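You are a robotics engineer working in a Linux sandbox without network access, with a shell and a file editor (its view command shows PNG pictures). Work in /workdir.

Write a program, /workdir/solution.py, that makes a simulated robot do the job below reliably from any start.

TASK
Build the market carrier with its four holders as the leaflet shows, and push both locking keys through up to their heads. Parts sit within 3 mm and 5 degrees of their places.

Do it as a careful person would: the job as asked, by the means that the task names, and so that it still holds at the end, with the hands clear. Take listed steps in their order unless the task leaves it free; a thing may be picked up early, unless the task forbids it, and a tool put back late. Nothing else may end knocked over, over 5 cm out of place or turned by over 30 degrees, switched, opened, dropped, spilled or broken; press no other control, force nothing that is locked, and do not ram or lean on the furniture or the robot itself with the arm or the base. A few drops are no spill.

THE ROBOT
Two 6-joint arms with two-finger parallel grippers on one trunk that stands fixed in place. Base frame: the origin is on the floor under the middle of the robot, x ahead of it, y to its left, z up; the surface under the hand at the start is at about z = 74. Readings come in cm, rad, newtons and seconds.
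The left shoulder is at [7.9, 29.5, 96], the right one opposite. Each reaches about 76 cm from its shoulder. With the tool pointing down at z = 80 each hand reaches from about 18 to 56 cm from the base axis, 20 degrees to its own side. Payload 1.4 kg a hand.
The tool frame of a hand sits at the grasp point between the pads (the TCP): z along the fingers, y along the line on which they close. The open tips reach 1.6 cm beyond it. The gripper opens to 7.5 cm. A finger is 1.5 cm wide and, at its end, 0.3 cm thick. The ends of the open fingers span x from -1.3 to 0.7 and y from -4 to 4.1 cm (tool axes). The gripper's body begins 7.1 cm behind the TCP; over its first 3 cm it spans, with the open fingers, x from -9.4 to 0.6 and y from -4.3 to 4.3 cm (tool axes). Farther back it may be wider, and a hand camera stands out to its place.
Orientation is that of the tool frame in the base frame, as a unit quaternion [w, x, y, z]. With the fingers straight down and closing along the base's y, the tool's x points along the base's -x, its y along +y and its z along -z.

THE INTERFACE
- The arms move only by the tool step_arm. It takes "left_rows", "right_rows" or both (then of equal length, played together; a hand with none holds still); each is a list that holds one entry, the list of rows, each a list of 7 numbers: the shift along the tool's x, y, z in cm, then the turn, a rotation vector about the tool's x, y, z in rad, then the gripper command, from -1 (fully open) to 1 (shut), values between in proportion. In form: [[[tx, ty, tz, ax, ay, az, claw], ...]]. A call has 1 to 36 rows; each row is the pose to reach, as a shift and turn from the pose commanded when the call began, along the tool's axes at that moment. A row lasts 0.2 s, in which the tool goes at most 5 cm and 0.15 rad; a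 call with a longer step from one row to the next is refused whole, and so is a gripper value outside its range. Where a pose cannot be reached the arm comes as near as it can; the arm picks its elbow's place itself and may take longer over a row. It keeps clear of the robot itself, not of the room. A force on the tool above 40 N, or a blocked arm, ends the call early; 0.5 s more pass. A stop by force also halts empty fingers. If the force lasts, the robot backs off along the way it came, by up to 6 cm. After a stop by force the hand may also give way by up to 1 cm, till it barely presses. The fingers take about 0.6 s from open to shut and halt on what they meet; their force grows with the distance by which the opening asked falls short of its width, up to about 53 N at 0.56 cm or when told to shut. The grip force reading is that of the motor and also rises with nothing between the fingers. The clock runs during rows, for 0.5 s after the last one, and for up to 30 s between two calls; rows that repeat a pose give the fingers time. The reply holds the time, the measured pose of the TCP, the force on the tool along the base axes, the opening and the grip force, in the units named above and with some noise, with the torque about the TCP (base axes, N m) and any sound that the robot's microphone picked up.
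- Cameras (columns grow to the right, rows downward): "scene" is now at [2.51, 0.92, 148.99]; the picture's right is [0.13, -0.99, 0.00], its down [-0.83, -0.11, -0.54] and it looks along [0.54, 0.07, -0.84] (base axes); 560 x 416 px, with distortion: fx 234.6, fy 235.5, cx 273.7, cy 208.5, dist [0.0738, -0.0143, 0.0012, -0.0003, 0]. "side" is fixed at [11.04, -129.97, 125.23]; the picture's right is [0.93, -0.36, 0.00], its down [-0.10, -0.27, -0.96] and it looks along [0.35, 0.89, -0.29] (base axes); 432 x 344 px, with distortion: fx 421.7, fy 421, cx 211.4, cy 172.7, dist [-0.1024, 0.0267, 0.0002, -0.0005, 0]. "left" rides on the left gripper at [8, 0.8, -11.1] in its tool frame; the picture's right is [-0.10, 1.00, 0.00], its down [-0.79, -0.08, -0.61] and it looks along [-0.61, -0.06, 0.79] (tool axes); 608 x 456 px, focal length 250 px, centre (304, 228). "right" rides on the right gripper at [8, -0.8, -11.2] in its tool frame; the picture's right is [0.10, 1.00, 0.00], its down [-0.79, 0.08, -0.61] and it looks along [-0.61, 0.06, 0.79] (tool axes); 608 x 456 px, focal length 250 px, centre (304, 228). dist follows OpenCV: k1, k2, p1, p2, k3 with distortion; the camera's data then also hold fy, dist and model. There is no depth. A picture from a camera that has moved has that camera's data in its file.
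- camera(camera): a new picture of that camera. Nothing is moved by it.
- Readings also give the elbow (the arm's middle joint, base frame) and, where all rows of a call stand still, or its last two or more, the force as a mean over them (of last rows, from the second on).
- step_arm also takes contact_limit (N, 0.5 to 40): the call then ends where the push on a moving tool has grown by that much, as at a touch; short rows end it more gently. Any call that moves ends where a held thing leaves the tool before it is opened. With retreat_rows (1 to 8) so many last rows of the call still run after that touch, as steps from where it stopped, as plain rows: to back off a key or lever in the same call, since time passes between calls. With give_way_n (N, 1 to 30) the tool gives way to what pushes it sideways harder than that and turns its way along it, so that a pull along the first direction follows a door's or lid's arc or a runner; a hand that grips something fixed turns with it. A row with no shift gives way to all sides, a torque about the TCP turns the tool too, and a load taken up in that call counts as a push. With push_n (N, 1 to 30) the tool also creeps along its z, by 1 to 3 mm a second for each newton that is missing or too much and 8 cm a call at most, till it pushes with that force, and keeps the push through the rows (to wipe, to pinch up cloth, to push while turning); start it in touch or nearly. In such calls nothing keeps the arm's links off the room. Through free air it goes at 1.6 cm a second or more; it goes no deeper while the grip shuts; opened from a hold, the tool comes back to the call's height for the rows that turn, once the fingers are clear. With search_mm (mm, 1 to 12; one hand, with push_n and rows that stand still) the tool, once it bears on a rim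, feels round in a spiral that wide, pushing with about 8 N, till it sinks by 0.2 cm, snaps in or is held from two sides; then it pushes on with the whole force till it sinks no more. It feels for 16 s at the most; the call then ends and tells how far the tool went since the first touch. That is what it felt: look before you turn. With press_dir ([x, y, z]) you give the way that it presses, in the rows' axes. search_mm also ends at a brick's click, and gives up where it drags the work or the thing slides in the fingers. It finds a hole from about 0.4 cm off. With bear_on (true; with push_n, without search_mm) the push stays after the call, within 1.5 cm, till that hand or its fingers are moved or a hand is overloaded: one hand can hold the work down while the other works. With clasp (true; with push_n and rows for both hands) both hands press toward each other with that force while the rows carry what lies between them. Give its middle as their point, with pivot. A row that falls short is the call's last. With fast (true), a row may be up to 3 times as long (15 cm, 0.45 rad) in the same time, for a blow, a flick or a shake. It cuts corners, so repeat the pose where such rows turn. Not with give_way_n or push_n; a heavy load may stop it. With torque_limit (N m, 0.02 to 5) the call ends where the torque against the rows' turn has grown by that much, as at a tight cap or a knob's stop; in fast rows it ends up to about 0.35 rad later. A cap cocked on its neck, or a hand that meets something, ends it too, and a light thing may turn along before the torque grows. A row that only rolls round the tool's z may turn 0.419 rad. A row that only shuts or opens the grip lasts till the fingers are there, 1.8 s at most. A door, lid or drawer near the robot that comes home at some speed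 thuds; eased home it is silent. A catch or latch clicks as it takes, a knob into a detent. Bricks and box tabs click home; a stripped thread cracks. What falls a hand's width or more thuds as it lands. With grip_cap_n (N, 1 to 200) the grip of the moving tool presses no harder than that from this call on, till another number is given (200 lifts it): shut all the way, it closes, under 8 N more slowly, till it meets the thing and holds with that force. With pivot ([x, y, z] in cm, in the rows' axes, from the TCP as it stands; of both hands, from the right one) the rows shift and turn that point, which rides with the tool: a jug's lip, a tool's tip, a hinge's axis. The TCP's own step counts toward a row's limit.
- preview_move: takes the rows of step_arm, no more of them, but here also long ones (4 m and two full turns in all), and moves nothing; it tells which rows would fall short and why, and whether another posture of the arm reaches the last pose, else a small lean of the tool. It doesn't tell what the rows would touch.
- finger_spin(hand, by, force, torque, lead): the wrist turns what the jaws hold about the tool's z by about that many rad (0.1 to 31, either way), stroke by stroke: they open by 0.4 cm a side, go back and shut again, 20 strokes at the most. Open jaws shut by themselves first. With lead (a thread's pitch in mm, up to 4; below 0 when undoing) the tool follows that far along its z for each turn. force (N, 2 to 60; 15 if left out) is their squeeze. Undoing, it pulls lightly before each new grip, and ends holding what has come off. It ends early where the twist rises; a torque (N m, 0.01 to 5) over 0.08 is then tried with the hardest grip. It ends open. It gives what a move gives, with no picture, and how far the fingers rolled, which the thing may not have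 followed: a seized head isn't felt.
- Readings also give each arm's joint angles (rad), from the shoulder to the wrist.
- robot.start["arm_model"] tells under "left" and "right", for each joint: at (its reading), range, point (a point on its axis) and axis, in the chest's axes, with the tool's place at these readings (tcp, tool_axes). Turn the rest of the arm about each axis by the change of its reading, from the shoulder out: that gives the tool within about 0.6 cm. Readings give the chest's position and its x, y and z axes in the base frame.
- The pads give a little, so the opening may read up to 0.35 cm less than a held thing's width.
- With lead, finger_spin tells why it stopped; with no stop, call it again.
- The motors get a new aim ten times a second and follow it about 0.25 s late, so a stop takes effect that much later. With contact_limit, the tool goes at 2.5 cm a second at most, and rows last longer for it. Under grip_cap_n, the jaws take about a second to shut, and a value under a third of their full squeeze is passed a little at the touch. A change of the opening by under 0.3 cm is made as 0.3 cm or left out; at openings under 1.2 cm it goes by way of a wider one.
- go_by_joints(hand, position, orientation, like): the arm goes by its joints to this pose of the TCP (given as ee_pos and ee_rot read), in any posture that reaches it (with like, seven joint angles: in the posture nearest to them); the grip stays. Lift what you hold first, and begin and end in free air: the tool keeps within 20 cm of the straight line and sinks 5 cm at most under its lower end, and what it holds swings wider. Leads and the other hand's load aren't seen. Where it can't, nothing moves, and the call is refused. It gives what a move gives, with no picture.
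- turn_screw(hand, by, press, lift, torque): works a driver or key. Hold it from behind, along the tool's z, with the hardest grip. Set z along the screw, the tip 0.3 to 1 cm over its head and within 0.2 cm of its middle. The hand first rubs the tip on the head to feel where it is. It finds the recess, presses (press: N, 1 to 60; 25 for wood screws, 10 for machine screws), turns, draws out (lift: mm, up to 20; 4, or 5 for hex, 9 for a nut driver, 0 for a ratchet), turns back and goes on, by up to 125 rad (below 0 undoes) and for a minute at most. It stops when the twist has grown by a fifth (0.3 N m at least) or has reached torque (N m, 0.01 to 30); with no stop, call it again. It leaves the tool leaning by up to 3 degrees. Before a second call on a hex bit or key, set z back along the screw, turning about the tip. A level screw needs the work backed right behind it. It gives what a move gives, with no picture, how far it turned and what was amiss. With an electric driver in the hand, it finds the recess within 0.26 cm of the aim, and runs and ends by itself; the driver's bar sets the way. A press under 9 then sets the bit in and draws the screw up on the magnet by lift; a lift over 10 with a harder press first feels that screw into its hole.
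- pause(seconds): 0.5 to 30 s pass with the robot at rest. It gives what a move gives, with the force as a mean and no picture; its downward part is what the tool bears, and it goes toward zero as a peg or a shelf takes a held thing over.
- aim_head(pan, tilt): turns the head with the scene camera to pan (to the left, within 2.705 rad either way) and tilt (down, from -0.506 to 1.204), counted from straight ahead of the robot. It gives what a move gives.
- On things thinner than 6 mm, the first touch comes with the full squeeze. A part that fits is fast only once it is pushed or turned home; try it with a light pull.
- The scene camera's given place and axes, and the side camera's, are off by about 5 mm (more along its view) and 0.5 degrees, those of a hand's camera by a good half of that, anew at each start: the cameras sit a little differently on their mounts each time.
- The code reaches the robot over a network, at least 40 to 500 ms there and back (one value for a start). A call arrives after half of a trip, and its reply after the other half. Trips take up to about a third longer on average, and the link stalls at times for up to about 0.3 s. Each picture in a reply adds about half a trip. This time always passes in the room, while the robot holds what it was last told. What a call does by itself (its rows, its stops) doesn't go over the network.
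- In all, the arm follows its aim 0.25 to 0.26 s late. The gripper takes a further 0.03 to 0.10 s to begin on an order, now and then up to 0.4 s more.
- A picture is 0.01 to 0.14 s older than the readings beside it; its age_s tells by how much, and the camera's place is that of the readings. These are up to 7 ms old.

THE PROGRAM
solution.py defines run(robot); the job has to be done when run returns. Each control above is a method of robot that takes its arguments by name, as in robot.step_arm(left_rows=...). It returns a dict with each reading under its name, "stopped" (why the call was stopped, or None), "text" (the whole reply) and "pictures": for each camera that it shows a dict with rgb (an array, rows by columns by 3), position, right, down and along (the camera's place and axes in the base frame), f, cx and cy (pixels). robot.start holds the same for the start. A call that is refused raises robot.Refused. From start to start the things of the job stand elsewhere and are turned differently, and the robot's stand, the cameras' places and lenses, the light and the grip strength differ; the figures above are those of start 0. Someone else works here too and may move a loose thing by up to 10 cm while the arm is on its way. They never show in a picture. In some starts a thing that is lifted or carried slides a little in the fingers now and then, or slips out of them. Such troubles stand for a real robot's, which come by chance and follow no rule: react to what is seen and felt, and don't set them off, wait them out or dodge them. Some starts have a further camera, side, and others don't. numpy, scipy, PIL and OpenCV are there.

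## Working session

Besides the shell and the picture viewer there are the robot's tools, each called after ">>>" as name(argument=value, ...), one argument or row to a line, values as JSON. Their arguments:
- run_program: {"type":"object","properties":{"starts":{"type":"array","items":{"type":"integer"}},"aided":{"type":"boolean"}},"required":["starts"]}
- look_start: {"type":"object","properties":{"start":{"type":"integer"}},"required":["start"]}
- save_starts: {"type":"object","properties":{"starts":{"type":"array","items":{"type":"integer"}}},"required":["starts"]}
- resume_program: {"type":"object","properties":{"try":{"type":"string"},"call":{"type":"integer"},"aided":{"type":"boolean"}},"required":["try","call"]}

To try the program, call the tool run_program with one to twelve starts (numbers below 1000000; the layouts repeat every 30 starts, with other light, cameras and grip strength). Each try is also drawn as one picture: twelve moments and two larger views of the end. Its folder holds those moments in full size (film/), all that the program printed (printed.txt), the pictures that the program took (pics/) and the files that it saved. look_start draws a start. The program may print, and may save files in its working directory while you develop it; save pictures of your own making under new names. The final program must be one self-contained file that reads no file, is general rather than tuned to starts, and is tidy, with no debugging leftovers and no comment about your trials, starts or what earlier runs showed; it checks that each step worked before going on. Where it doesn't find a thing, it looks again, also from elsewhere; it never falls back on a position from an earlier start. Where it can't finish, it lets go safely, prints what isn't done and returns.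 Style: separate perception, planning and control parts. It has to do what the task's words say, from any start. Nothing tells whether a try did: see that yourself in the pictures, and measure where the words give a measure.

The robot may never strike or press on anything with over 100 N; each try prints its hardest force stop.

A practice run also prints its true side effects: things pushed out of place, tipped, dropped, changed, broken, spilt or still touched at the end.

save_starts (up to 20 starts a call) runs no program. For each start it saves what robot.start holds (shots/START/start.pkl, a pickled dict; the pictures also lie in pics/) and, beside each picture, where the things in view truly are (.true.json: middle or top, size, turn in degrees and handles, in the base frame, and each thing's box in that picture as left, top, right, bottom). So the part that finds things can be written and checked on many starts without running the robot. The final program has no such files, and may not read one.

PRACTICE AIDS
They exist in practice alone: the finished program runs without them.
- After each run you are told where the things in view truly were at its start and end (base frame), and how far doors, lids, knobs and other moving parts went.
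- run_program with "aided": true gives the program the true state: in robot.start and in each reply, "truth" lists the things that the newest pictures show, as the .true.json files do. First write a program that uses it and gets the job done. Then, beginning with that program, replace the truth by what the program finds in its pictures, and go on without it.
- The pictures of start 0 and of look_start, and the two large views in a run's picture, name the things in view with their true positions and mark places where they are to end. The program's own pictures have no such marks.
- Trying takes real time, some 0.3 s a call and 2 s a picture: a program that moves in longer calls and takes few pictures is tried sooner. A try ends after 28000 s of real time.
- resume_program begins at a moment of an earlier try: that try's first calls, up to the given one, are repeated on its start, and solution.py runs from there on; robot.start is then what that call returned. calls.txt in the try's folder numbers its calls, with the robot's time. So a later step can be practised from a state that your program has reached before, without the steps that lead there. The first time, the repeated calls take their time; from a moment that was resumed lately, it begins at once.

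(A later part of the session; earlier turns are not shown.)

```bash
cd /workdir && ls && wc -l src/*.py && ls -d runs/* 2>/dev/null | tail -12
```

```text
a.txt
b.txt
b1.py
b2.py
b3.py
b4.py
bak
c2.py
c3.py
cal0.py
cal2.pkl
cams6.pkl
cams6b.pkl
cat.py
chk.py
ctl0.py
d1.py
d2.py
d3.py
d4.py
dev.py
devdrop.py
dfit.py
dims.py
drop.py
e.py
ed.py
ed1.py
ed10.py
ed11.py
ed12.py
ed13.py
ed14.py
ed15.py
ed16.py
ed17.py
ed18.py
ed19.py
ed2.py
ed20.py
ed21.py
ed22.py
ed23.py
ed24.py
ed25.py
ed26.py
ed3.py
ed4.py
ed5.py
ed6.py
ed7.py
ed8.py
ed9.py
edit.py
exp_base.py
fake.py
fl1.py
fl2.py
gr.py
grmodel.py
h1.py
h2.py
k1.py
kfit.py
kfit2.py
kin.py
l1.py
l2.py
lag2.py
lagscan.py
lib.py
lift.py
lint.py
log.pkl
m1.py
m2.py
m3.py
m4.py
m5.py
main0.py
mc.py
mca.txt
mcb.txt
mkexp.sh
mont.py
off.py
ov.py
p1.py
p2.py
p3.py
p4.py
p4a.txt
p4b.txt
p5.py
p6.py
p7.py
p8.py
p8a.txt
p8b.txt
pics
plot.py
q1.py
q10.py
q11.py
q2.py
q3.py
q4.py
q5.py
q6.py
q7.py
q8.py
q9.py
room.py
rs.py
runs
s1.py
s2.py
s3.py
shots
sol_survey.py
solution.py
src
start0
sv.py
sw1.py
sw2.py
t.py
t1.py
t2.py
t3.py
tools.py
tr.sh
trace.pkl
up.py
v
v.jpg
w.sh
   119 src/a_geometry.py
   174 src/b_arm.py
    97 src/c0_shape.py
   187 src/c1_kit.py
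   220 src/d0_vision.py
   250 src/d1_scene.py
   293 src/d2_finder.py
    87 src/d3_stock.py
   149 src/e0_collision.py
   112 src/e1_grasps.py
   128 src/e1b_seats.py
   459 src/e2_planner.py
   219 src/f0_arm.py
   169 src/g0_survey.py
   183 src/g1_handling.py
   168 src/g2_fitting.py
   296 src/g3_job.py
  3310 total
runs/032_start34
runs/032_start35
runs/032_start36
runs/032_start39
runs/033_start31
runs/033_start32
runs/033_start33
runs/033_start34
runs/033_start36
runs/033_start37
runs/033_start38
runs/033_start42
```

```bash
cd /workdir && cat src/e1_grasps.py
```

```text
# ======================================================================================
# Planning: ways to hold the parts
# ======================================================================================

X_AXIS, Y_AXIS = np.eye(3)[:2]


def rolled(point, direction):
    """Tool poses all round a pinch with this point between the pads and this closing direction."""
    y = unit(direction)
    x = unit(np.cross(y, X_AXIS if abs(y[2]) > 0.9 else UP))
    return pose(np.c_[x, y, np.cross(x, y)], point) @ turn(1, np.arange(24) * np.pi / 12) @ shift(*-PAD_MIDDLE)


def finger_gaps(shape, tools, gap):
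    """For each tool pose, how far the fingers and how far the palm stay from the shape."""
    spheres = hand_spheres(gap)[::2]
    gaps = shape.distance(apply(tools, spheres[:, :3]).reshape(-1, 3)).reshape(len(tools), -1) - spheres[:, 3]
    return gaps[:, :-len(PALM) // 2].min(1), gaps[:, -len(PALM) // 2:].min(1)


def pinched(shape, pinches):
    """Yields (tool, width, cost) for pinches given as (point between the pads, closing direction, width, cost)."""
    for (point, direction, width, cost), way in itertools.product(pinches, (-1, 1)):
        tools = rolled(point, way * direction)
        fingers, palm = finger_gaps(shape, tools, width + 0.3)
        yield from ((tool, width, cost) for tool in tools[(fingers > 0.05) & (palm > 0.8)])


@functools.cache
def over_shaft(middle, width):
    """Tool poses in a key's frame that close along it, as low as its shaft can still pass under a finger."""
    shaft, out = Solid([cuboid((0, 6), both(0.4), (0, 0.8)), cuboid(both(9), both(1.7), (-1.6, 0.1))]), []
    for tool in np.vstack([rolled((middle, 0, 1.4), way * X_AXIS) for way in (-1, 1)]):
        raised = turn(2, np.zeros(30), np.outer(np.arange(30) * 0.04, UP)) @ tool
        fingers, palm = finger_gaps(shaft, raised, width)
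        clear = (fingers > 0.3) & (palm > 0.8)
        if clear.any() and tool[2, 2] < -0.1:
            out.append(raised[clear.argmax()])
    return np.array(out)


def through_window():
    """Tool poses in a holder's frame with one finger in its window and the other round its corner."""
    for (i, j), way in itertools.product(CORNERS, (-1, 1)):
        tools = rolled((i * 2.6, j * 3.2, 8.4), way * X_AXIS)
        yield from tools[(j * tools[:, 1, 2] < -0.4) & (finger_gaps(HOLDER, tools, 4.65)[0] > 0.05)]


def shallow(shape, entries):
    """Those of the grasps that would reach into the table under the fallen part, drawn up till they don't.

    On a flat part they are also drawn up as far as they still hold, since it may lie tilted.
    """
    out = {}
    for rest, twin, (tool, width, cost) in itertools.product(shape.rests[1:], shape.twins, entries):
        T, top = rest @ twin @ tool, apply(rest, shape.corners)[:, 2].max()
        heights = apply(T, FINGER[:, :3])[:, 2] - FINGER[:, 3]
        tips = heights.min()
        if abs(T[2, 1]) < 0.1 and T[2, 2] < -0.4 and top > 0.6 and FINGER[heights.argmin(), 2] > 0:
            for height in (0.2, top - 0.65)[:1 + (1 < top < 2)]:
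                tool = inverse(rest @ twin) @ shift(z=height - tips) @ T
                if height > tips:
                    out.setdefault(tuple(tool.round(2).ravel()), (tool, width, cost + 1 + 3 * height - tips))
    return list(out.values())


class Grasps:
    """Tool poses in a part's frame, with the width that the fingers meet and a cost for each."""

    def __init__(self, entries):
        self.poses, self.widths, self.costs = map(np.array, zip(*entries))


def holder_pinches():
    """On one wall at its top or bottom edge, or round the foot near one end."""
    out = []
    spots = [(along, 13.2) for along in (-1.8, -0.7, 0, 0.7, 1.8)] + [(-1.8, 13.8), (1.8, 13.8), (0, 2.6)]
    for axis, side, (along, z) in itertools.product((0, 1), (-1, 1), spots):
        point, normal = np.array([along, along, z]), np.array([0, 0, -(0.081, 0.061)[axis]])
        point[axis], normal[axis] = side * (holder_half(z)[axis] - 0.355), side
        out.append((point, normal, 0.71, 0.15 * along ** 2 + min(abs(z - 13.2), 1)))
    return out + [((x, 0, z), Y_AXIS, 2 * holder_half(z)[1], 1 + z / 3) for x in (-2.8, 2.8) for z in (3, 5, 6.5)]


@functools.cache
def grasps(shape):
    entries = list(pinched(shape, {
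        FLOOR: [((i * SEAT_U, j * 8.67, 2.0), Y_AXIS, 4.26, 0) for i, j in CORNERS],
        BLOCK: [((0, 0, z), axis, width, cost + 2 * (z - 2.1)) for z in (2.1, 2.45)
                for axis, width, cost in ((Y_AXIS, 4.4, 0), (X_AXIS, 5.3, 0.1))] + [((0, 0, 1.6), UP, 3.2, 1)],
        LONG: [((k * x, 0, z), Y_AXIS, 0.75, 0.1 * x + cost) for k in (-1, 1) for x in (1.6, 3, 5, 7, 9)
               for z, cost in ((3.7, 0), (1.2, 0.5))] + [((x, 0, 2.4), UP, 4.8, 1) for x in (-7, -3, 3, 7)],
        CROSS: [((x, 0, z), Y_AXIS, 0.74, 0.1 * abs(x) + cost) for x in (-6.5, -4.5, -2.6, 2.6, 4.5, 6.5)
                for z, cost in ((3.0, 0), (1.0, 0.5))] + [((x, 0, 2.0), UP, 4.0, 1) for x in (-7, -3, 3, 7)],
        HOLDER: holder_pinches(),
        UPRIGHT: [((0, y, z), axis, width, 0.05 * abs(z - 13) + cost) for z in (6, 9, 12, 15, 17.8)
                  for y, axis, width, cost in ((0, Y_AXIS, 4.6, 0), (0, X_AXIS, 1.4, 0), (-1.2, X_AXIS, 1.4, 0.1),
                                               (1.2, X_AXIS, 1.4, 0.1))]
                 + [((0, 0, 20.6), Y_AXIS, 2.0, 0.6), ((0, 0, 20.0), X_AXIS, 1.4, 0.6)],
        BAR: [((x, 0, z), Y_AXIS, 3.4, 0.12 * abs(x) + z - 1.1) for x in np.arange(-8, 9, 2) for z in (1.1, 1.35)]
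             + [((x, 0, 0.8), UP, 1.6, 1) for x in (-8, -5, 5, 8)],
        KEY: [((x, 0, z), Y_AXIS, 1.6, z - 1.1) for x in (-1.0, -1.4) for z in (1.1, 1.4)]
             + [((-1.0, 0, 0.9), UP, 1.8, 1), ((1.6, 0, 0.4), Y_AXIS, 0.8, 1.5), ((1.6, 0, 0.4), UP, 0.8, 1.5),
                ((0.45, 0, 0.9), X_AXIS, 4.8, 1.5)],
        CARD: [((x, 0, z), Y_AXIS, 0.2, 0.2 * abs(x) + 0.2 * (z - 2.8)) for x in (-1.8, 0, 1.8) for z in (2.8, 3.9)],
    }[shape]))
    if shape is KEY:
        entries += [(tool, 1.95, 0.3) for tool in over_shaft(-0.975, 1.95)]
    if shape is HOLDER:
        entries += [(tool, 3.15, 3) for tool in through_window()]
    return Grasps(entries + shallow(shape, entries))
```

```bash
cd /workdir && cat src/g1_handling.py src/g2_fitting.py
```

```text
# ======================================================================================
# The job: taking parts and setting them down
# ======================================================================================

IN_HAND = np.array([0.15, 0.03, 0.15, 0.02, 0.03, 0.02])
STAND_OFF = 12.0


class Handler(Explorer):
    """Handles one thing at a time; hold tells how, for as long as it is in a hand."""

    hold = None

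    def tool_for(self, thing, T):
        return T @ inverse(thing.local)

    def fingers_hold(self, hold):
        return abs(self.arms[hold.hand].gap - hold.width + 0.13) < 0.45

    def watch(self, hold, *others):
        """Look at a held thing, which may have slid in the fingers; with these other cameras too."""
        thing = hold.thing
        for spreads in (SLIP, 25 * SLIP):
            if not self.fingers_hold(hold):
                raise Trouble(f"the {thing.name} has left the fingers")
            self.scene.loosen(thing, spreads, self.scene.pads(hold.hand))
            pictures = [self.look(camera) for camera in (hold.hand, *others)]
            if any(thing in p.fits for p in pictures) or not any(thing in p.misses for p in pictures):
                return pictures
        raise Trouble(f"the {thing.name} can't be seen in the fingers")

    def gripping(self, hold):
        """The tool's pose for a hold. A part that leans in the rack is set upright, so that it doesn't jam in its slot."""
        T = self.scene.pose(hold.thing)
        return hold.tool(turn(2, np.arctan2(T[1, 0], T[0, 0]), T[:3, 3]) if hold.thing.parent is self.stock.rack else T)

    def come_up(self, hold, short):
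        """Take the open hand to where it comes at the thing from, or till so short of that."""
        arm = self.arms[hold.hand]
        arm.opening = hold.gap
        self.go(hold.hand, arm.model.solve(hold.coming @ self.gripping(hold)), short)

    def close_in(self, hold):
        arm = self.arms[hold.hand]
        for away, rounds in ((hold.coming, 3), (EYE, 2)):
            target = away @ self.gripping(hold)
            arm.glide(target)
            arm.settle(target, apply(target, PAD_MIDDLE), 0.16, rounds=rounds, plumb=0.8)

    def hold_to_plan(self, thing, T, *pictures):
        """Break off if the pictures show things elsewhere, or this one otherwise than at T."""
        if self.heed(*pictures) or separation(T, self.scene.pose(thing))[1] > 1:
            raise Trouble("a thing was not where it had been")

    def reach(self, hold):
        """Bring the open hand round the thing by sight."""
        thing, hand, planned = hold.thing, hold.hand, self.scene.pose(hold.thing)
        self.park_both()
        self.hold_to_plan(thing, planned, self.look("scene"))
        for short in (STAND_OFF, 0.0):
            self.come_up(hold, short)
            if thing.parent is None:
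                self.scene.loosen(thing, lying(0.2, 0.2 / thing.shape.radius))
            pictures = self.look(hand), self.look("scene")
            self.hold_to_plan(thing, planned, *pictures)
            if thing in pictures[0].misses and (thing.missed or not short):
                self.find_again(thing)
                raise Trouble(f"the {thing.name} was not where it had been")
        self.close_in(hold)

    def draw_off(self, hold, gap, way=None):
        """Open the fingers and take them clear of the thing."""
        arm = self.arms[hold.hand]
        arm.set_opening(gap)
        arm.glide((hold.coming if way is None else way) @ arm.tool())

    def grip(self, hold):
        self.reach(hold)
        self.arms[hold.hand].set_opening(0)
        if not self.fingers_hold(hold):
            self.draw_off(hold, hold.gap)
            self.scene.loosen(hold.thing, lying(0.5, 0.5 / hold.thing.shape.radius))
            raise Trouble(f"the fingers missed the {hold.thing.name}")

    def pick(self, hold):
        thing, arm, base = hold.thing, self.arms[hold.hand], hold.thing.parent
        self.grip(hold)
        self.scene.put(thing, hold.hand, arm.tool() @ inverse(hold.grasp), IN_HAND, self.scene.pads(hold.hand))
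        self.hold = hold
        if thing.shape is KEY and base is self.floor:
            arm.glide(self.tool_for(thing, self.scene.pose(thing) @ shift(-3)), step=0.3)
        start = arm.tool()
        arm.glide(shift(z=LIFT) @ start)
        if base is not None and arm.tool()[2, 3] < start[2, 3] + LIFT - 0.7:
            arm.glide(start, step=0.3)
            self.let_go(hold, base, self.scene.pose(thing), IN_RACK)
            raise Trouble(f"the {thing.name} jams in the {base.name}")
        self.watch(hold)

    def carry(self, hold, target):
        """Bring the held thing to the pose that target() gives. Returns False where it had to look for something instead."""
        for short in (STAND_OFF, 0.0):
            self.go(hold.hand, self.arms[hold.hand].model.solve(self.tool_for(hold.thing, target())), short)
            if self.heed(*self.watch(hold, "scene")):
                self.park(OTHER[hold.hand])
                return False
        return True

    def pass_on(self, first, T, second):
        """Bring the held thing to the pose T, and let the other hand take it over."""
        thing, arm = first.thing, self.arms[second.hand]
        if not self.carry(first, lambda: T):
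            raise Trouble("a thing was not where it had been")
        for short in (STAND_OFF, 0.0):
            self.come_up(second, short)
            self.watch(first, second.hand)
        self.close_in(second)
        arm.set_opening(0)
        gap = opening(first.width, 2 * TAKING_PLAY)
        way = self.planner.retreat(first.hand, thing, self.scene.pose(thing), inverse(thing.local), gap, 0.0, arm.q)
        if way is None or not self.fingers_hold(second):
            self.draw_off(second, second.gap)
            raise Trouble(f"the {thing.name} could not be passed on")
        self.scene.put(thing, second.hand, arm.tool() @ inverse(second.grasp), 2 * IN_HAND, self.scene.pads(second.hand))
        self.hold = second
        self.draw_off(first, gap, way)
        self.watch(second, first.hand)
        self.park(first.hand)

    def let_go(self, hold, parent, T, spreads):
        """Leave the held thing, which stays at about T."""
        thing, gap = hold.thing, opening(hold.width, LEAVING_PLAY)
        way = self.planner.retreat(hold.hand, thing, self.scene.pose(thing), inverse(thing.local), gap)
        self.arms[hold.hand].relax()
        self.scene.put(thing, parent, T, spreads, T)
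        self.hold = None
        self.draw_off(hold, gap, way)

    def set_down(self, hold, spot):
        thing, arm = hold.thing, self.arms[hold.hand]
        if not self.carry(hold, lambda: shift(z=LIFT) @ spot):
            raise Trouble("a thing was not where it had been")
        above = self.tool_for(thing, shift(z=0.5) @ spot)
        arm.glide(above)
        arm.settle(above, spot[:3, 3], 0.1, thing.shape.radius, 3)
        arm.glide(shift(z=-0.7) @ above, step=0.3)
        self.let_go(hold, None, spot, np.full(6, 0.02) + lying(0.2, 0.03))
        if thing in self.look(hold.hand).misses:
            self.find_again(thing)

    def push(self, hold, way):
        """Shift the hand, and the thing with it over the table."""
        arm = self.arms[hold.hand]
        tools = lines([arm.tool(), way @ arm.tool()], 0.4)
        friction = 0.5 * hold.thing.shape.weight
        arm.bear(tools, tools[:, :3, 3], np.outer(np.minimum(np.arange(len(tools)), friction), unit(way[:3, 3])))

    def shove(self, hold, way):
        """Shove a thing along the way with the shut fingers, and see where it has got to."""
        arm = self.arms[hold.hand]
        self.reach(hold)
        self.push(hold, shift(*way))
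        arm.glide(*(away @ shift(*-0.5 * unit(way)) @ arm.tool() for away in (EYE, hold.coming)), step=0.3)
        self.find_again(hold.thing)

    def slide_floor(self, goal):
        """Pinch the floor between a socket and its edge, and draw it over the table."""
        floor, here = self.floor, self.scene.pose(self.floor)
        costs = {hand: self.planner.rate(hand, floor, blend(here, goal, np.linspace(0, 1, 4)), TAKING_PLAY)[None] for hand in SIDE}
        hold = self.planner.hold(floor, costs, [goal])
        if hold is None:
            raise Trouble("no way to draw the carrier floor nearer")
        self.grip(hold)
        arm = self.arms[hold.hand]
        start = arm.tool()
        try:
            self.push(hold, goal @ inverse(here))
        finally:
            arm.relax()
            self.scene.put(floor, None, FLOOR.at_rest(arm.tool() @ inverse(start) @ self.scene.pose(floor)), lying(0.3, 0.03))
            self.draw_off(hold, hold.gap)
        if floor not in self.look(hold.hand).fits:
            self.find_again(floor)
# ======================================================================================
# The job: fitting a part into its seat
# ======================================================================================

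SEATED = np.array([0.04, 0.04, 0.03, 0.008, 0.008, 0.008])


class Fitter(Handler):
    seats = ()

    def planned_pose(self, seat):
        return self.scene.pose(self.floor) @ seat.place

    def seat_pose(self, seat):
        """The seat as it has swayed with its bearers."""
        T, sways = self.planned_pose(seat), []
        for bearer in seat.bearers:
            planned = self.planned_pose(bearer)
            point = np.clip(apply(inverse(planned), T[:3, 3]), bearer.shape.low, bearer.shape.high)
            sways.append(apply(self.scene.pose(bearer.thing), point) - apply(planned, point))
        return shift(*np.mean(sways, 0)) @ T if sways else T

    def expect_sway(self):
        """The handle yields to the lightest touch, and stands up again by itself."""
        for seat in self.seats:
            if seat.thing and seat.shape in SWAY:
                T = self.planned_pose(seat) @ shift(*-seat.inward * seat.short)
                self.scene.put(seat.thing, self.floor, T, SWAY[seat.shape], T)

    def offset(self, thing, seat):
        return inverse(self.seat_pose(seat)) @ self.scene.pose(thing)

    def short_of(self, thing, seat, goal=EYE):
        """How far the thing's outermost corner is short of a pose in its seat; infinite where it is beside that."""
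        offset, corners = self.offset(thing, seat), cuboid(*np.c_[thing.shape.low, thing.shape.high][:2], [0])
        if np.linalg.norm(np.cross(offset[:3, 3] - goal[:3, 3], seat.inward)) > 0.5:
            return np.inf
        return ((apply(goal, corners) - apply(offset, corners)) @ seat.inward).max()

    def astray(self, seat):
        """Whether the seat's part is shifted or turned by more than its play there allows."""
        offset = inverse(self.planned_pose(seat)) @ self.scene.pose(seat.thing)
        off = np.linalg.norm(apply(offset, seat.shape.middle) - seat.shape.middle)
        return off > (0.27 if seat.shape in SWAY else 0.36) or separation(EYE, offset)[1] > 0.075

    def post_lookout(self, hold, T, others):
        """Bring the free hand's camera to where it sees the held thing at T. Returns the camera that now does."""
        hand = OTHER[hold.hand]
        self.arms[hand].opening = 0
        for q in self.planner.lookouts(hold, T, others)[:3]:
            with contextlib.suppress(Trouble):
                self.go(hand, q)
                return hand
        return "scene"

    def line_up(self, hold, seat, stop, lookout):
        """Bring the held thing to the start of its way in, by sight."""
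        thing, arm = hold.thing, self.arms[hold.hand]
        arm.glide(self.tool_for(thing, self.seat_pose(seat) @ stop.pose))
        arm.keep_aim()
        for _ in range(3):
            self.watch(hold, lookout)
            goal, before = self.seat_pose(seat) @ stop.pose, arm.q
            arm.settle(self.tool_for(thing, goal), apply(goal, stop.point), lever=seat.lever)
            if travel(before, arm.q) < 1.0:
                break

    def work_in(self, hold, seat, stops, lookout):
        """Take the held thing along the stops. Returns whether it got to the last."""
        poses, forces, points = sampled(stops)
        T = self.seat_pose(seat)
        self.arms[hold.hand].bear(self.tool_for(hold.thing, T @ poses), [apply(T @ P, p) for P, p in zip(poses, points)],
                                  forces @ T[:3, :3].T)
        self.scene.loosen(self.floor, lying(0.05, 0.004))
        self.scene.loosen(hold.thing, SLIP, self.scene.pads(hold.hand))
        self.expect_sway()
        self.watch(hold, lookout)
        return self.short_of(hold.thing, seat, stops[-1].pose) < stops[-1].slack

    def wiggle(self, hold, seat, lookout):
        """Press the thing in while a sideways push goes round and round, ever stronger."""
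        here = self.offset(hold.thing, seat)
        stops = [Stop(here)]
        for angle in np.arange(16) * np.pi / 3:
            aside = np.array([np.cos(angle), np.sin(angle), 0]) * min(1.0, 0.4 + angle / 12)
            stops.append(Stop(shift(*0.25 * aside - 0.1 * UP) @ blend(here, shift(z=here[2, 3]), 0.7), 2.5 * aside - 3 * UP))
        return self.work_in(hold, seat, stops + [Stop(EYE, -5 * UP, slack=min(0.45, 0.4 * seat.depth))], lookout)

    def go_in(self, hold, seat, way, lookout):
        self.line_up(hold, seat, way[0], lookout)
        checks = [0] + [i for i, stop in enumerate(way) if stop.slack]
        if all(self.work_in(hold, seat, way[first:last + 1], lookout) for first, last in zip(checks, checks[1:])):
            return True
        return not seat.bearers and any(self.wiggle(hold, seat, lookout) for _ in range(2))

    def draw_out(self, hold, seat):
        """Take the held thing straight back till it is clear of the seat, however that has swayed."""
        thing, arm, T = hold.thing, self.arms[hold.hand], self.planned_pose(seat)
        arm.relax()
        inward, here = T[:3, :3] @ seat.inward, self.scene.pose(thing)
        way = (here[:3, 3] - T[:3, 3]) @ inward + seat.depth + (1.7 if seat.shape is KEY else 1.2)
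        arm.glide(self.tool_for(thing, shift(*-inward * way) @ here), step=0.3)
        self.expect_sway()

    def leave_in(self, hold, seat, lookout):
        """Set the handle upright if it has swayed, let go, and see that the thing has stayed."""
        thing, arm = hold.thing, self.arms[hold.hand]
        short = np.clip(self.short_of(thing, seat), 0, seat.depth)
        short, sinking = (short, 0.0) if seat.shape is KEY else (0.0, short)
        T = self.planned_pose(seat) @ shift(*-seat.inward * short)
        if seat.bearers:
            arm.relax()
            arm.glide(shift(*(T - self.scene.pose(thing))[:2, 3]) @ arm.tool(), step=0.2)
        self.let_go(hold, self.floor, T, SEATED * max(1, sinking / 0.1))
        seat.thing, seat.short = thing, short
        self.expect_sway()
        self.check(seat, [self.look(camera) for camera in (hold.hand, lookout)])

    def check(self, seat, pictures):
        """Empty the seat again unless the pictures show its part in it."""
        thing = seat.thing
        seen = any(thing in p.fits for p in pictures)
        short = self.short_of(thing, seat) if seen or not any(thing in p.misses for p in pictures) else np.inf
        if short > (seat.depth - 0.13 if seat.shape is KEY else 0.3):
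            seat.thing, seat.short = None, 0.0
            if not seen:
                self.find_again(thing)
            raise Trouble(f"the {thing.name} has not stayed in its seat")
        if seat.shape is KEY:
            seat.short = max(short, 0)

    def insert(self, hold, seat):
        thing, arm = hold.thing, self.arms[hold.hand]
        if not any(self.carry(hold, lambda: self.seat_pose(seat) @ seat.approach) for _ in range(4)):
            raise Trouble("things keep going astray")
        T = self.seat_pose(seat)
        ways = self.planner.ranked_ways(hold, seat, T)
        lookout = self.post_lookout(hold, T @ seat.mouth, [T @ way[0].pose for way in ways])
        self.watch(hold, lookout)
        for way in itertools.islice(itertools.cycle(ways), 12 if seat.bearers else 6):
            try:
                done = self.go_in(hold, seat, way, lookout)
            except Trouble:
                self.draw_out(hold, seat)
                raise
            if done:
                return self.leave_in(hold, seat, lookout)
            self.draw_out(hold, seat)
        arm.glide(self.tool_for(thing, self.seat_pose(seat) @ seat.approach))
        raise Trouble(f"the {thing.name} won't go into its seat")

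    def squeeze_home(self, seat):
        """Press a started key home between two fingers, one on its head and one behind the tenon."""
        gap, T = opening(SQUEEZE_WIDTH + seat.short, TAKING_PLAY), self.seat_pose(seat)
        hold = self.planner.squeeze(seat.thing, T @ shift(-seat.short / 2), gap)
        self.reach(hold)
        arm = self.arms[hold.hand]
        start = arm.tool()
        try:
            for share in (0.4, 0.7, 1.0):
                arm.opening = gap + share * (SQUEEZE_WIDTH - 0.5 - gap)
                arm.glide(shift(*T[:3, 0] * share * seat.short / 2) @ start, step=0.15)
            arm.set_opening(0)
            seat.short = np.clip(arm.gap + 0.15 - SQUEEZE_WIDTH, 0, seat.short)
        finally:
            self.draw_off(hold, opening(max(arm.gap, SQUEEZE_WIDTH), TAKING_PLAY))
            self.expect_sway()
        self.check(seat, [self.look(hold.hand)])
```

```bash
cd /workdir && cat src/g3_job.py
```

```text
# ======================================================================================
# The job: the whole carrier
# ======================================================================================

LAST_PARTS = UPRIGHT, BAR, KEY


class Builder(Fitter):
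    """Works through the leaflet. Destination is where the floor is yet to be slid to."""

    destination, rack_shoved = None, False

    def loose(self, shape=None):
        """The parts that are still to be fitted."""
        fitted = [seat.thing for seat in self.seats]
        return [t for t in self.scene.known(shape) if t not in fitted and t.shape not in (FLOOR, RACK)]

    def on_table(self):
        return [t for t in self.loose() if t.parent is None]

    def giving(self, thing, seat, T):
        return {hand: self.planner.giving(hand, thing, seat, T) for hand in SIDE}

    def put_by(self, plan):
        """Carry out a plan for putting a thing down elsewhere. Returns whether there was one."""
        if plan:
            self.pick(plan[0])
            self.set_down(*plan)
        return plan is not None

    def site(self):
        """The floor's pose for the work, and the boxes that are to be kept free for it and the carrier."""
        floor = self.scene.pose(self.floor) if self.destination is None else self.destination
        return floor, self.planner.track(self.floor, floor) + moved_boxes(floor, CARRIER_BULK)

    def aside(self, thing, harmless=lambda: True, reserved=()):
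        """A plan for putting a thing out of the carrier's way, ready for its seat; or None."""
        floor, kept = self.site()
        seat = next(seat for seat in self.seats if seat.shape is thing.shape and seat.thing is None)
        with self.planner.supposing(without=self.loose()):
            give = {hand: np.minimum(costs, 6) for hand, costs in self.giving(thing, seat, floor @ seat.place).items()}
        return self.planner.by_way_of_table(thing, give, [*kept, *reserved], harmless)

    def vacate_spot(self, thing):
        """Move a smaller part off a spot where this one could be put aside. Returns whether that could be done."""
        planner, smaller = self.planner, [t for t in self.on_table() if t.shape.radius < thing.shape.radius]
        with planner.supposing(self.site()[1], smaller):
            spots = planner.spots(thing, thing.shape.stable[:1])
        groups = dict.fromkeys(tuple(planner.touched_by(moved_boxes(T, thing.shape.boxes), smaller, 1.6)) for T in spots)
        for group in sorted(filter(None, groups), key=len)[:8]:
            with planner.supposing(without=group):
                plan = self.aside(thing)
            if plan and any(self.put_by(self.aside(t, reserved=moved_boxes(plan[1], thing.shape.boxes))) for t in group):
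                return True
        return False

    def blockers(self, place, works, wanted):
        """A few things near the place whose absence lets works() come true, none of them needless."""
        def works_without(things):
            with self.planner.supposing(without=things):
                return works()

        things = sorted((t for t in self.on_table() if t not in wanted),
                        key=lambda t: np.linalg.norm((self.scene.pose(t)[:3, 3] - place)[:2]) - t.shape.high[2])[:7]
        if not works_without(things):
            return []
        for thing in things[::-1]:
            rest = [t for t in things if t is not thing]
            things = rest if works_without(rest) else things
        return things

    def make_room(self, place, works, wanted=()):
        """Move one of the things that keep works() from being true. Returns whether that could be done."""
        things = self.blockers(place, works, wanted)

        def harmless():
            with self.planner.supposing(without=things):
                return works()

        return (any(self.put_by(self.aside(thing, harmless)) for thing in things)
                or (len(wanted) < 2 and any(self.free(thing, wanted) for thing in things)))

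    def free(self, thing, others=()):
        """Move one of the things that keep the hands from this one, or else shove it. Returns whether that could be done."""
        if self.planner.can_take(thing):
            return False
        if self.make_room(self.scene.pose(thing)[:3, 3], lambda: self.planner.can_take(thing), [thing, *others]):
            return True
        return thing.parent is None and any(self.shove_for(thing, moved) for moved in (thing, *self.bases_near(thing)))

    def bases_near(self, thing):
        """The floor, and the rack unless it has been shoved before, where they are right beside the thing."""
        return [base for base in (self.floor, self.stock.rack)[:2 - self.rack_shoved]
                if self.planner.touched_by(moved_boxes(base.local, base.shape.boxes), [thing], 1.5)]

    def shove_for(self, thing, moved):
        """Shove a thing, or a base beside it a little, so that it is easier to take. Returns whether that could be done."""
        planner = self.planner
        shoves = [shove for hand in SIDE for shove in planner.shoves(hand, moved)
                  if moved is thing or np.linalg.norm(shove[1]) < (3 if moved.shape is RACK else 5)]
        with planner.supposing(self.site()[1] if self.destination is not None or thing.shape in LAST_PARTS else (), self.loose()):
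            after = np.array([np.mean([planner.hindrance(thing, moved, end) for end in ends]) for _, _, ends in shoves])
            worthwhile = after < max(planner.hindrance(thing, moved, moved.local) - 0.2, 5)
        if worthwhile.any():
            costs = np.where(worthwhile, 2 * after, np.inf) + [hold.cost for hold, _, _ in shoves]
            self.shove(*shoves[costs.argmin()][:2])
            self.rack_shoved |= moved.shape is RACK
        return worthwhile.any()

    def clear_up(self, but=None):
        """One step toward having no fallen part, but one of this shape, lie on another. Returns whether nothing more can be done."""
        for thing in self.on_table():
            others = [t for t in self.scene.known() if t not in (thing, self.stock.rack)]
            if (thing.shape is not but and not thing.shape.is_resting(thing.local)
                    and any(self.planner.touched_by(moved_boxes(self.scene.pose(t), t.shape.boxes), [thing], 0.6) for t in others)
                    and self.put_by(self.aside(thing))):
                return False
        return True

    def draw_in(self):
        """One step toward having the floor within reach. Returns whether nothing more can be done for that."""
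        for goal in self.planner.workplaces(self.floor):
            self.destination = goal
            in_way = self.planner.touched_by(self.planner.track(self.floor, goal), self.on_table(), 1.5)
            if not in_way:
                self.slide_floor(goal)
                break
            thing = max(in_way, key=lambda t: t.shape.radius)
            if self.put_by(self.aside(thing)) or self.free(thing) or self.vacate_spot(thing):
                return False
        self.destination = None
        return True

    def set_out(self):
        """One step toward having the last parts where the carrier won't hem them in. Returns whether they are."""
        with self.planner.supposing(moved_boxes(self.scene.pose(self.floor), CARRIER_BULK), self.loose()):
            hemmed = [t for t in self.on_table() if t.shape in LAST_PARTS and not self.planner.can_take(t, askew=False)]
        return not any(self.put_by(self.aside(thing)) or (thing.local[2, 2] < 0.9 and self.free(thing)) for thing in hemmed)

    def fill(self, seat):
        """One step toward having the seat filled. Returns whether it is."""
        uppermost = all(s.thing is None or s.shape is seat.shape for s in self.seats[self.seats.index(seat):])
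        if seat.thing is not None and uppermost and seat.shape not in SWAY and self.astray(seat):
            seat.thing = None
            raise Trouble(f"a {NAMES[seat.shape]} stands askew")
        if seat.thing is not None:
            if seat.short > HOME_SLACK / 2:
                self.squeeze_home(seat)
            return seat.short < HOME_SLACK
        if self.clear_up(seat.shape):
            self.fetch(seat)
        return False

    def fit(self, seat, hold, *passing):
        """Take a part and fit it, with the other hand if a pose and a hold for passing it on are given."""
        self.pick(hold)
        if passing:
            self.pass_on(hold, *passing)
        self.insert(self.hold, seat)

    def fetch(self, seat):
        """Fit a part into the seat, one that has gone astray first; or else do something that makes that possible."""
        planner, T, things = self.planner, self.seat_pose(seat), self.loose(seat.shape)
        things = ([t for t in things if t.parent is self.floor]
                  or [t for t in things if t.parent is None and not t.shape.is_resting(t.local)] or things)
        give = self.giving(things[0], seat, T)
        if min(costs.min() for costs in give.values()) == np.inf:
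            if self.make_room(T[:3, 3], lambda: min(costs.min() for costs in self.giving(things[0], seat, T).values()) < np.inf):
                return None
            raise Trouble(f"the {things[0].name}'s seat is out of reach")
        holds = [hold for thing in things for hold in [planner.direct(thing, T @ seat.last, give)] if hold]
        if holds:
            return self.fit(seat, min(holds, key=lambda hold: hold.cost))
        if any(self.put_by(planner.by_way_of_table(thing, give)) for thing in things):
            return None
        for thing in things:
            plan = planner.by_way_of_air(thing, T @ seat.last, give)
            if plan:
                return self.fit(seat, *plan)
        onward = {max(SIDE, key=lambda hand: give[hand].min()): grasps(seat.shape).costs}
        if any(map(self.free, things)) or any(self.put_by(planner.by_way_of_table(thing, onward)) for thing in things):
            return None
        raise Trouble(f"no way to take the {things[0].name}")

    def fill_all(self, seats):
        """One step on the first of these seats that isn't filled, or on the last if its part is in hand. Returns whether all are."""
        if self.hold is not None:
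            self.insert(self.hold, seats[-1])
        return all(self.fill(seat) for seat in seats)

    def recover(self):
        """After a mishap: free the hands, but for the card, which can't stand, and find what is not where it was."""
        hold = self.hold
        if hold is not None and self.fingers_hold(hold) and (hold.width > 0.6 or hold.thing not in self.look(hold.hand).misses):
            self.park(OTHER[hold.hand])
            if hold.thing.shape is not CARD:
                self.set_down(hold, self.planner.resting_place(hold))
        elif hold is not None:
            self.hold, arm = None, self.arms[hold.hand]
            self.scene.put(hold.thing, None, self.planner.landing(hold.thing), lying(3, 1))
            if self.planner.space(hold.hand, arm.gap).gaps(arm.model.solve(shift(z=LIFT) @ arm.tool()))[0] > 0.5:
                arm.glide(shift(z=LIFT) @ arm.tool())
            self.find_again(hold.thing)
        self.park_both()
        self.look("scene")
        self.find_again(*(thing for thing in (self.floor, self.stock.rack, *self.loose()) if thing.missed))
        self.search_table()

    def persist(self, step, *arguments):
        """Repeat a step till it tells that it is done, recovering from each mishap."""
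        mishaps, trouble, self.excused = 0, None, []
        for _ in range(25):
            try:
                if trouble:
                    self.recover()
                trouble = None
                if step(*arguments):
                    return
            except Trouble as error:
                print("Mishap:", error)
                for hand, arm in self.arms.items():
                    self.planner.shunned[hand].append(arm.tool())
                mishaps, trouble = mishaps + 1, error
                if mishaps > 8:
                    raise
        raise Trouble("the work makes no headway")

    def misplaced(self):
        """Look the carrier over. Returns the seats whose parts are not in place."""
        self.expect_sway()
        top = apply(self.scene.pose(self.floor), (0, 0, 15))
        for hand, side in SIDE.items():
            self.park_both()
            for way in ((-0.8, 0.3 * side, 0.7), (-0.1, 0.5 * side, 1)):
                self.look_from(hand, top, way, 28)
        return [seat for seat in self.seats if self.astray(seat) or seat.thing.missed]

    def straighten(self, seat):
        """Take hold of the bar and set the handle upright."""
        bar, here = seat.thing, self.scene.pose(seat.thing)
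        costs = {hand: (self.planner.rate(hand, bar, [here], TAKING_PLAY) + grasps(BAR).costs)[None] for hand in SIDE}
        hold = self.planner.hold(bar, costs, [])
        if hold is None:
            raise Trouble("no way to take hold of the handle")
        self.grip(hold)
        arm = self.arms[hold.hand]
        goal = hold.tool(self.planned_pose(seat))
        arm.glide(goal, step=0.2)
        arm.settle(goal, goal[:3, 3])
        self.draw_off(hold, hold.gap)

    def finish(self):
        """One step toward having every part in place. Returns whether all are."""
        wrong = self.misplaced()
        for seat in wrong:
            if seat.shape is BAR:
                self.straighten(seat)
            elif seat.shape is KEY:
                self.check(seat, [])
                self.fill(seat)
            else:
                continue
            return False
        for seat in wrong:
            print(f"Not in place: a {NAMES[seat.shape]}")
        return True

    def build(self):
        self.survey()
        self.search_table()
        self.seats = leaflet_seats(np.sign(self.scene.pose(self.floor)[0, 1]))
        self.persist(self.clear_up)
        self.persist(self.draw_in)
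        for count, seat in enumerate(self.seats):
            if seat.shape is not self.seats[count - 1].shape:
                self.persist(self.set_out)
            self.persist(self.fill_all, self.seats[:count + 1])
        self.persist(self.finish)

    def stand_clear(self):
        """Put down what is held, and take both hands away."""
        with contextlib.suppress(Trouble):
            if self.hold is not None and self.fingers_hold(self.hold):
                self.set_down(self.hold, self.planner.resting_place(self.hold))
        with contextlib.suppress(Trouble):
            self.park_both()


def run(robot):
    builder = Builder(robot)
    try:
        builder.build()
    except Trouble as trouble:
        left = [NAMES[seat.shape] for seat in builder.seats if seat.thing is None or seat.short > HOME_SLACK]
        print(f"Not finished: {trouble}. Still to be fitted: {', '.join(left) if builder.seats else 'all parts'}.")
    builder.stand_clear()
```

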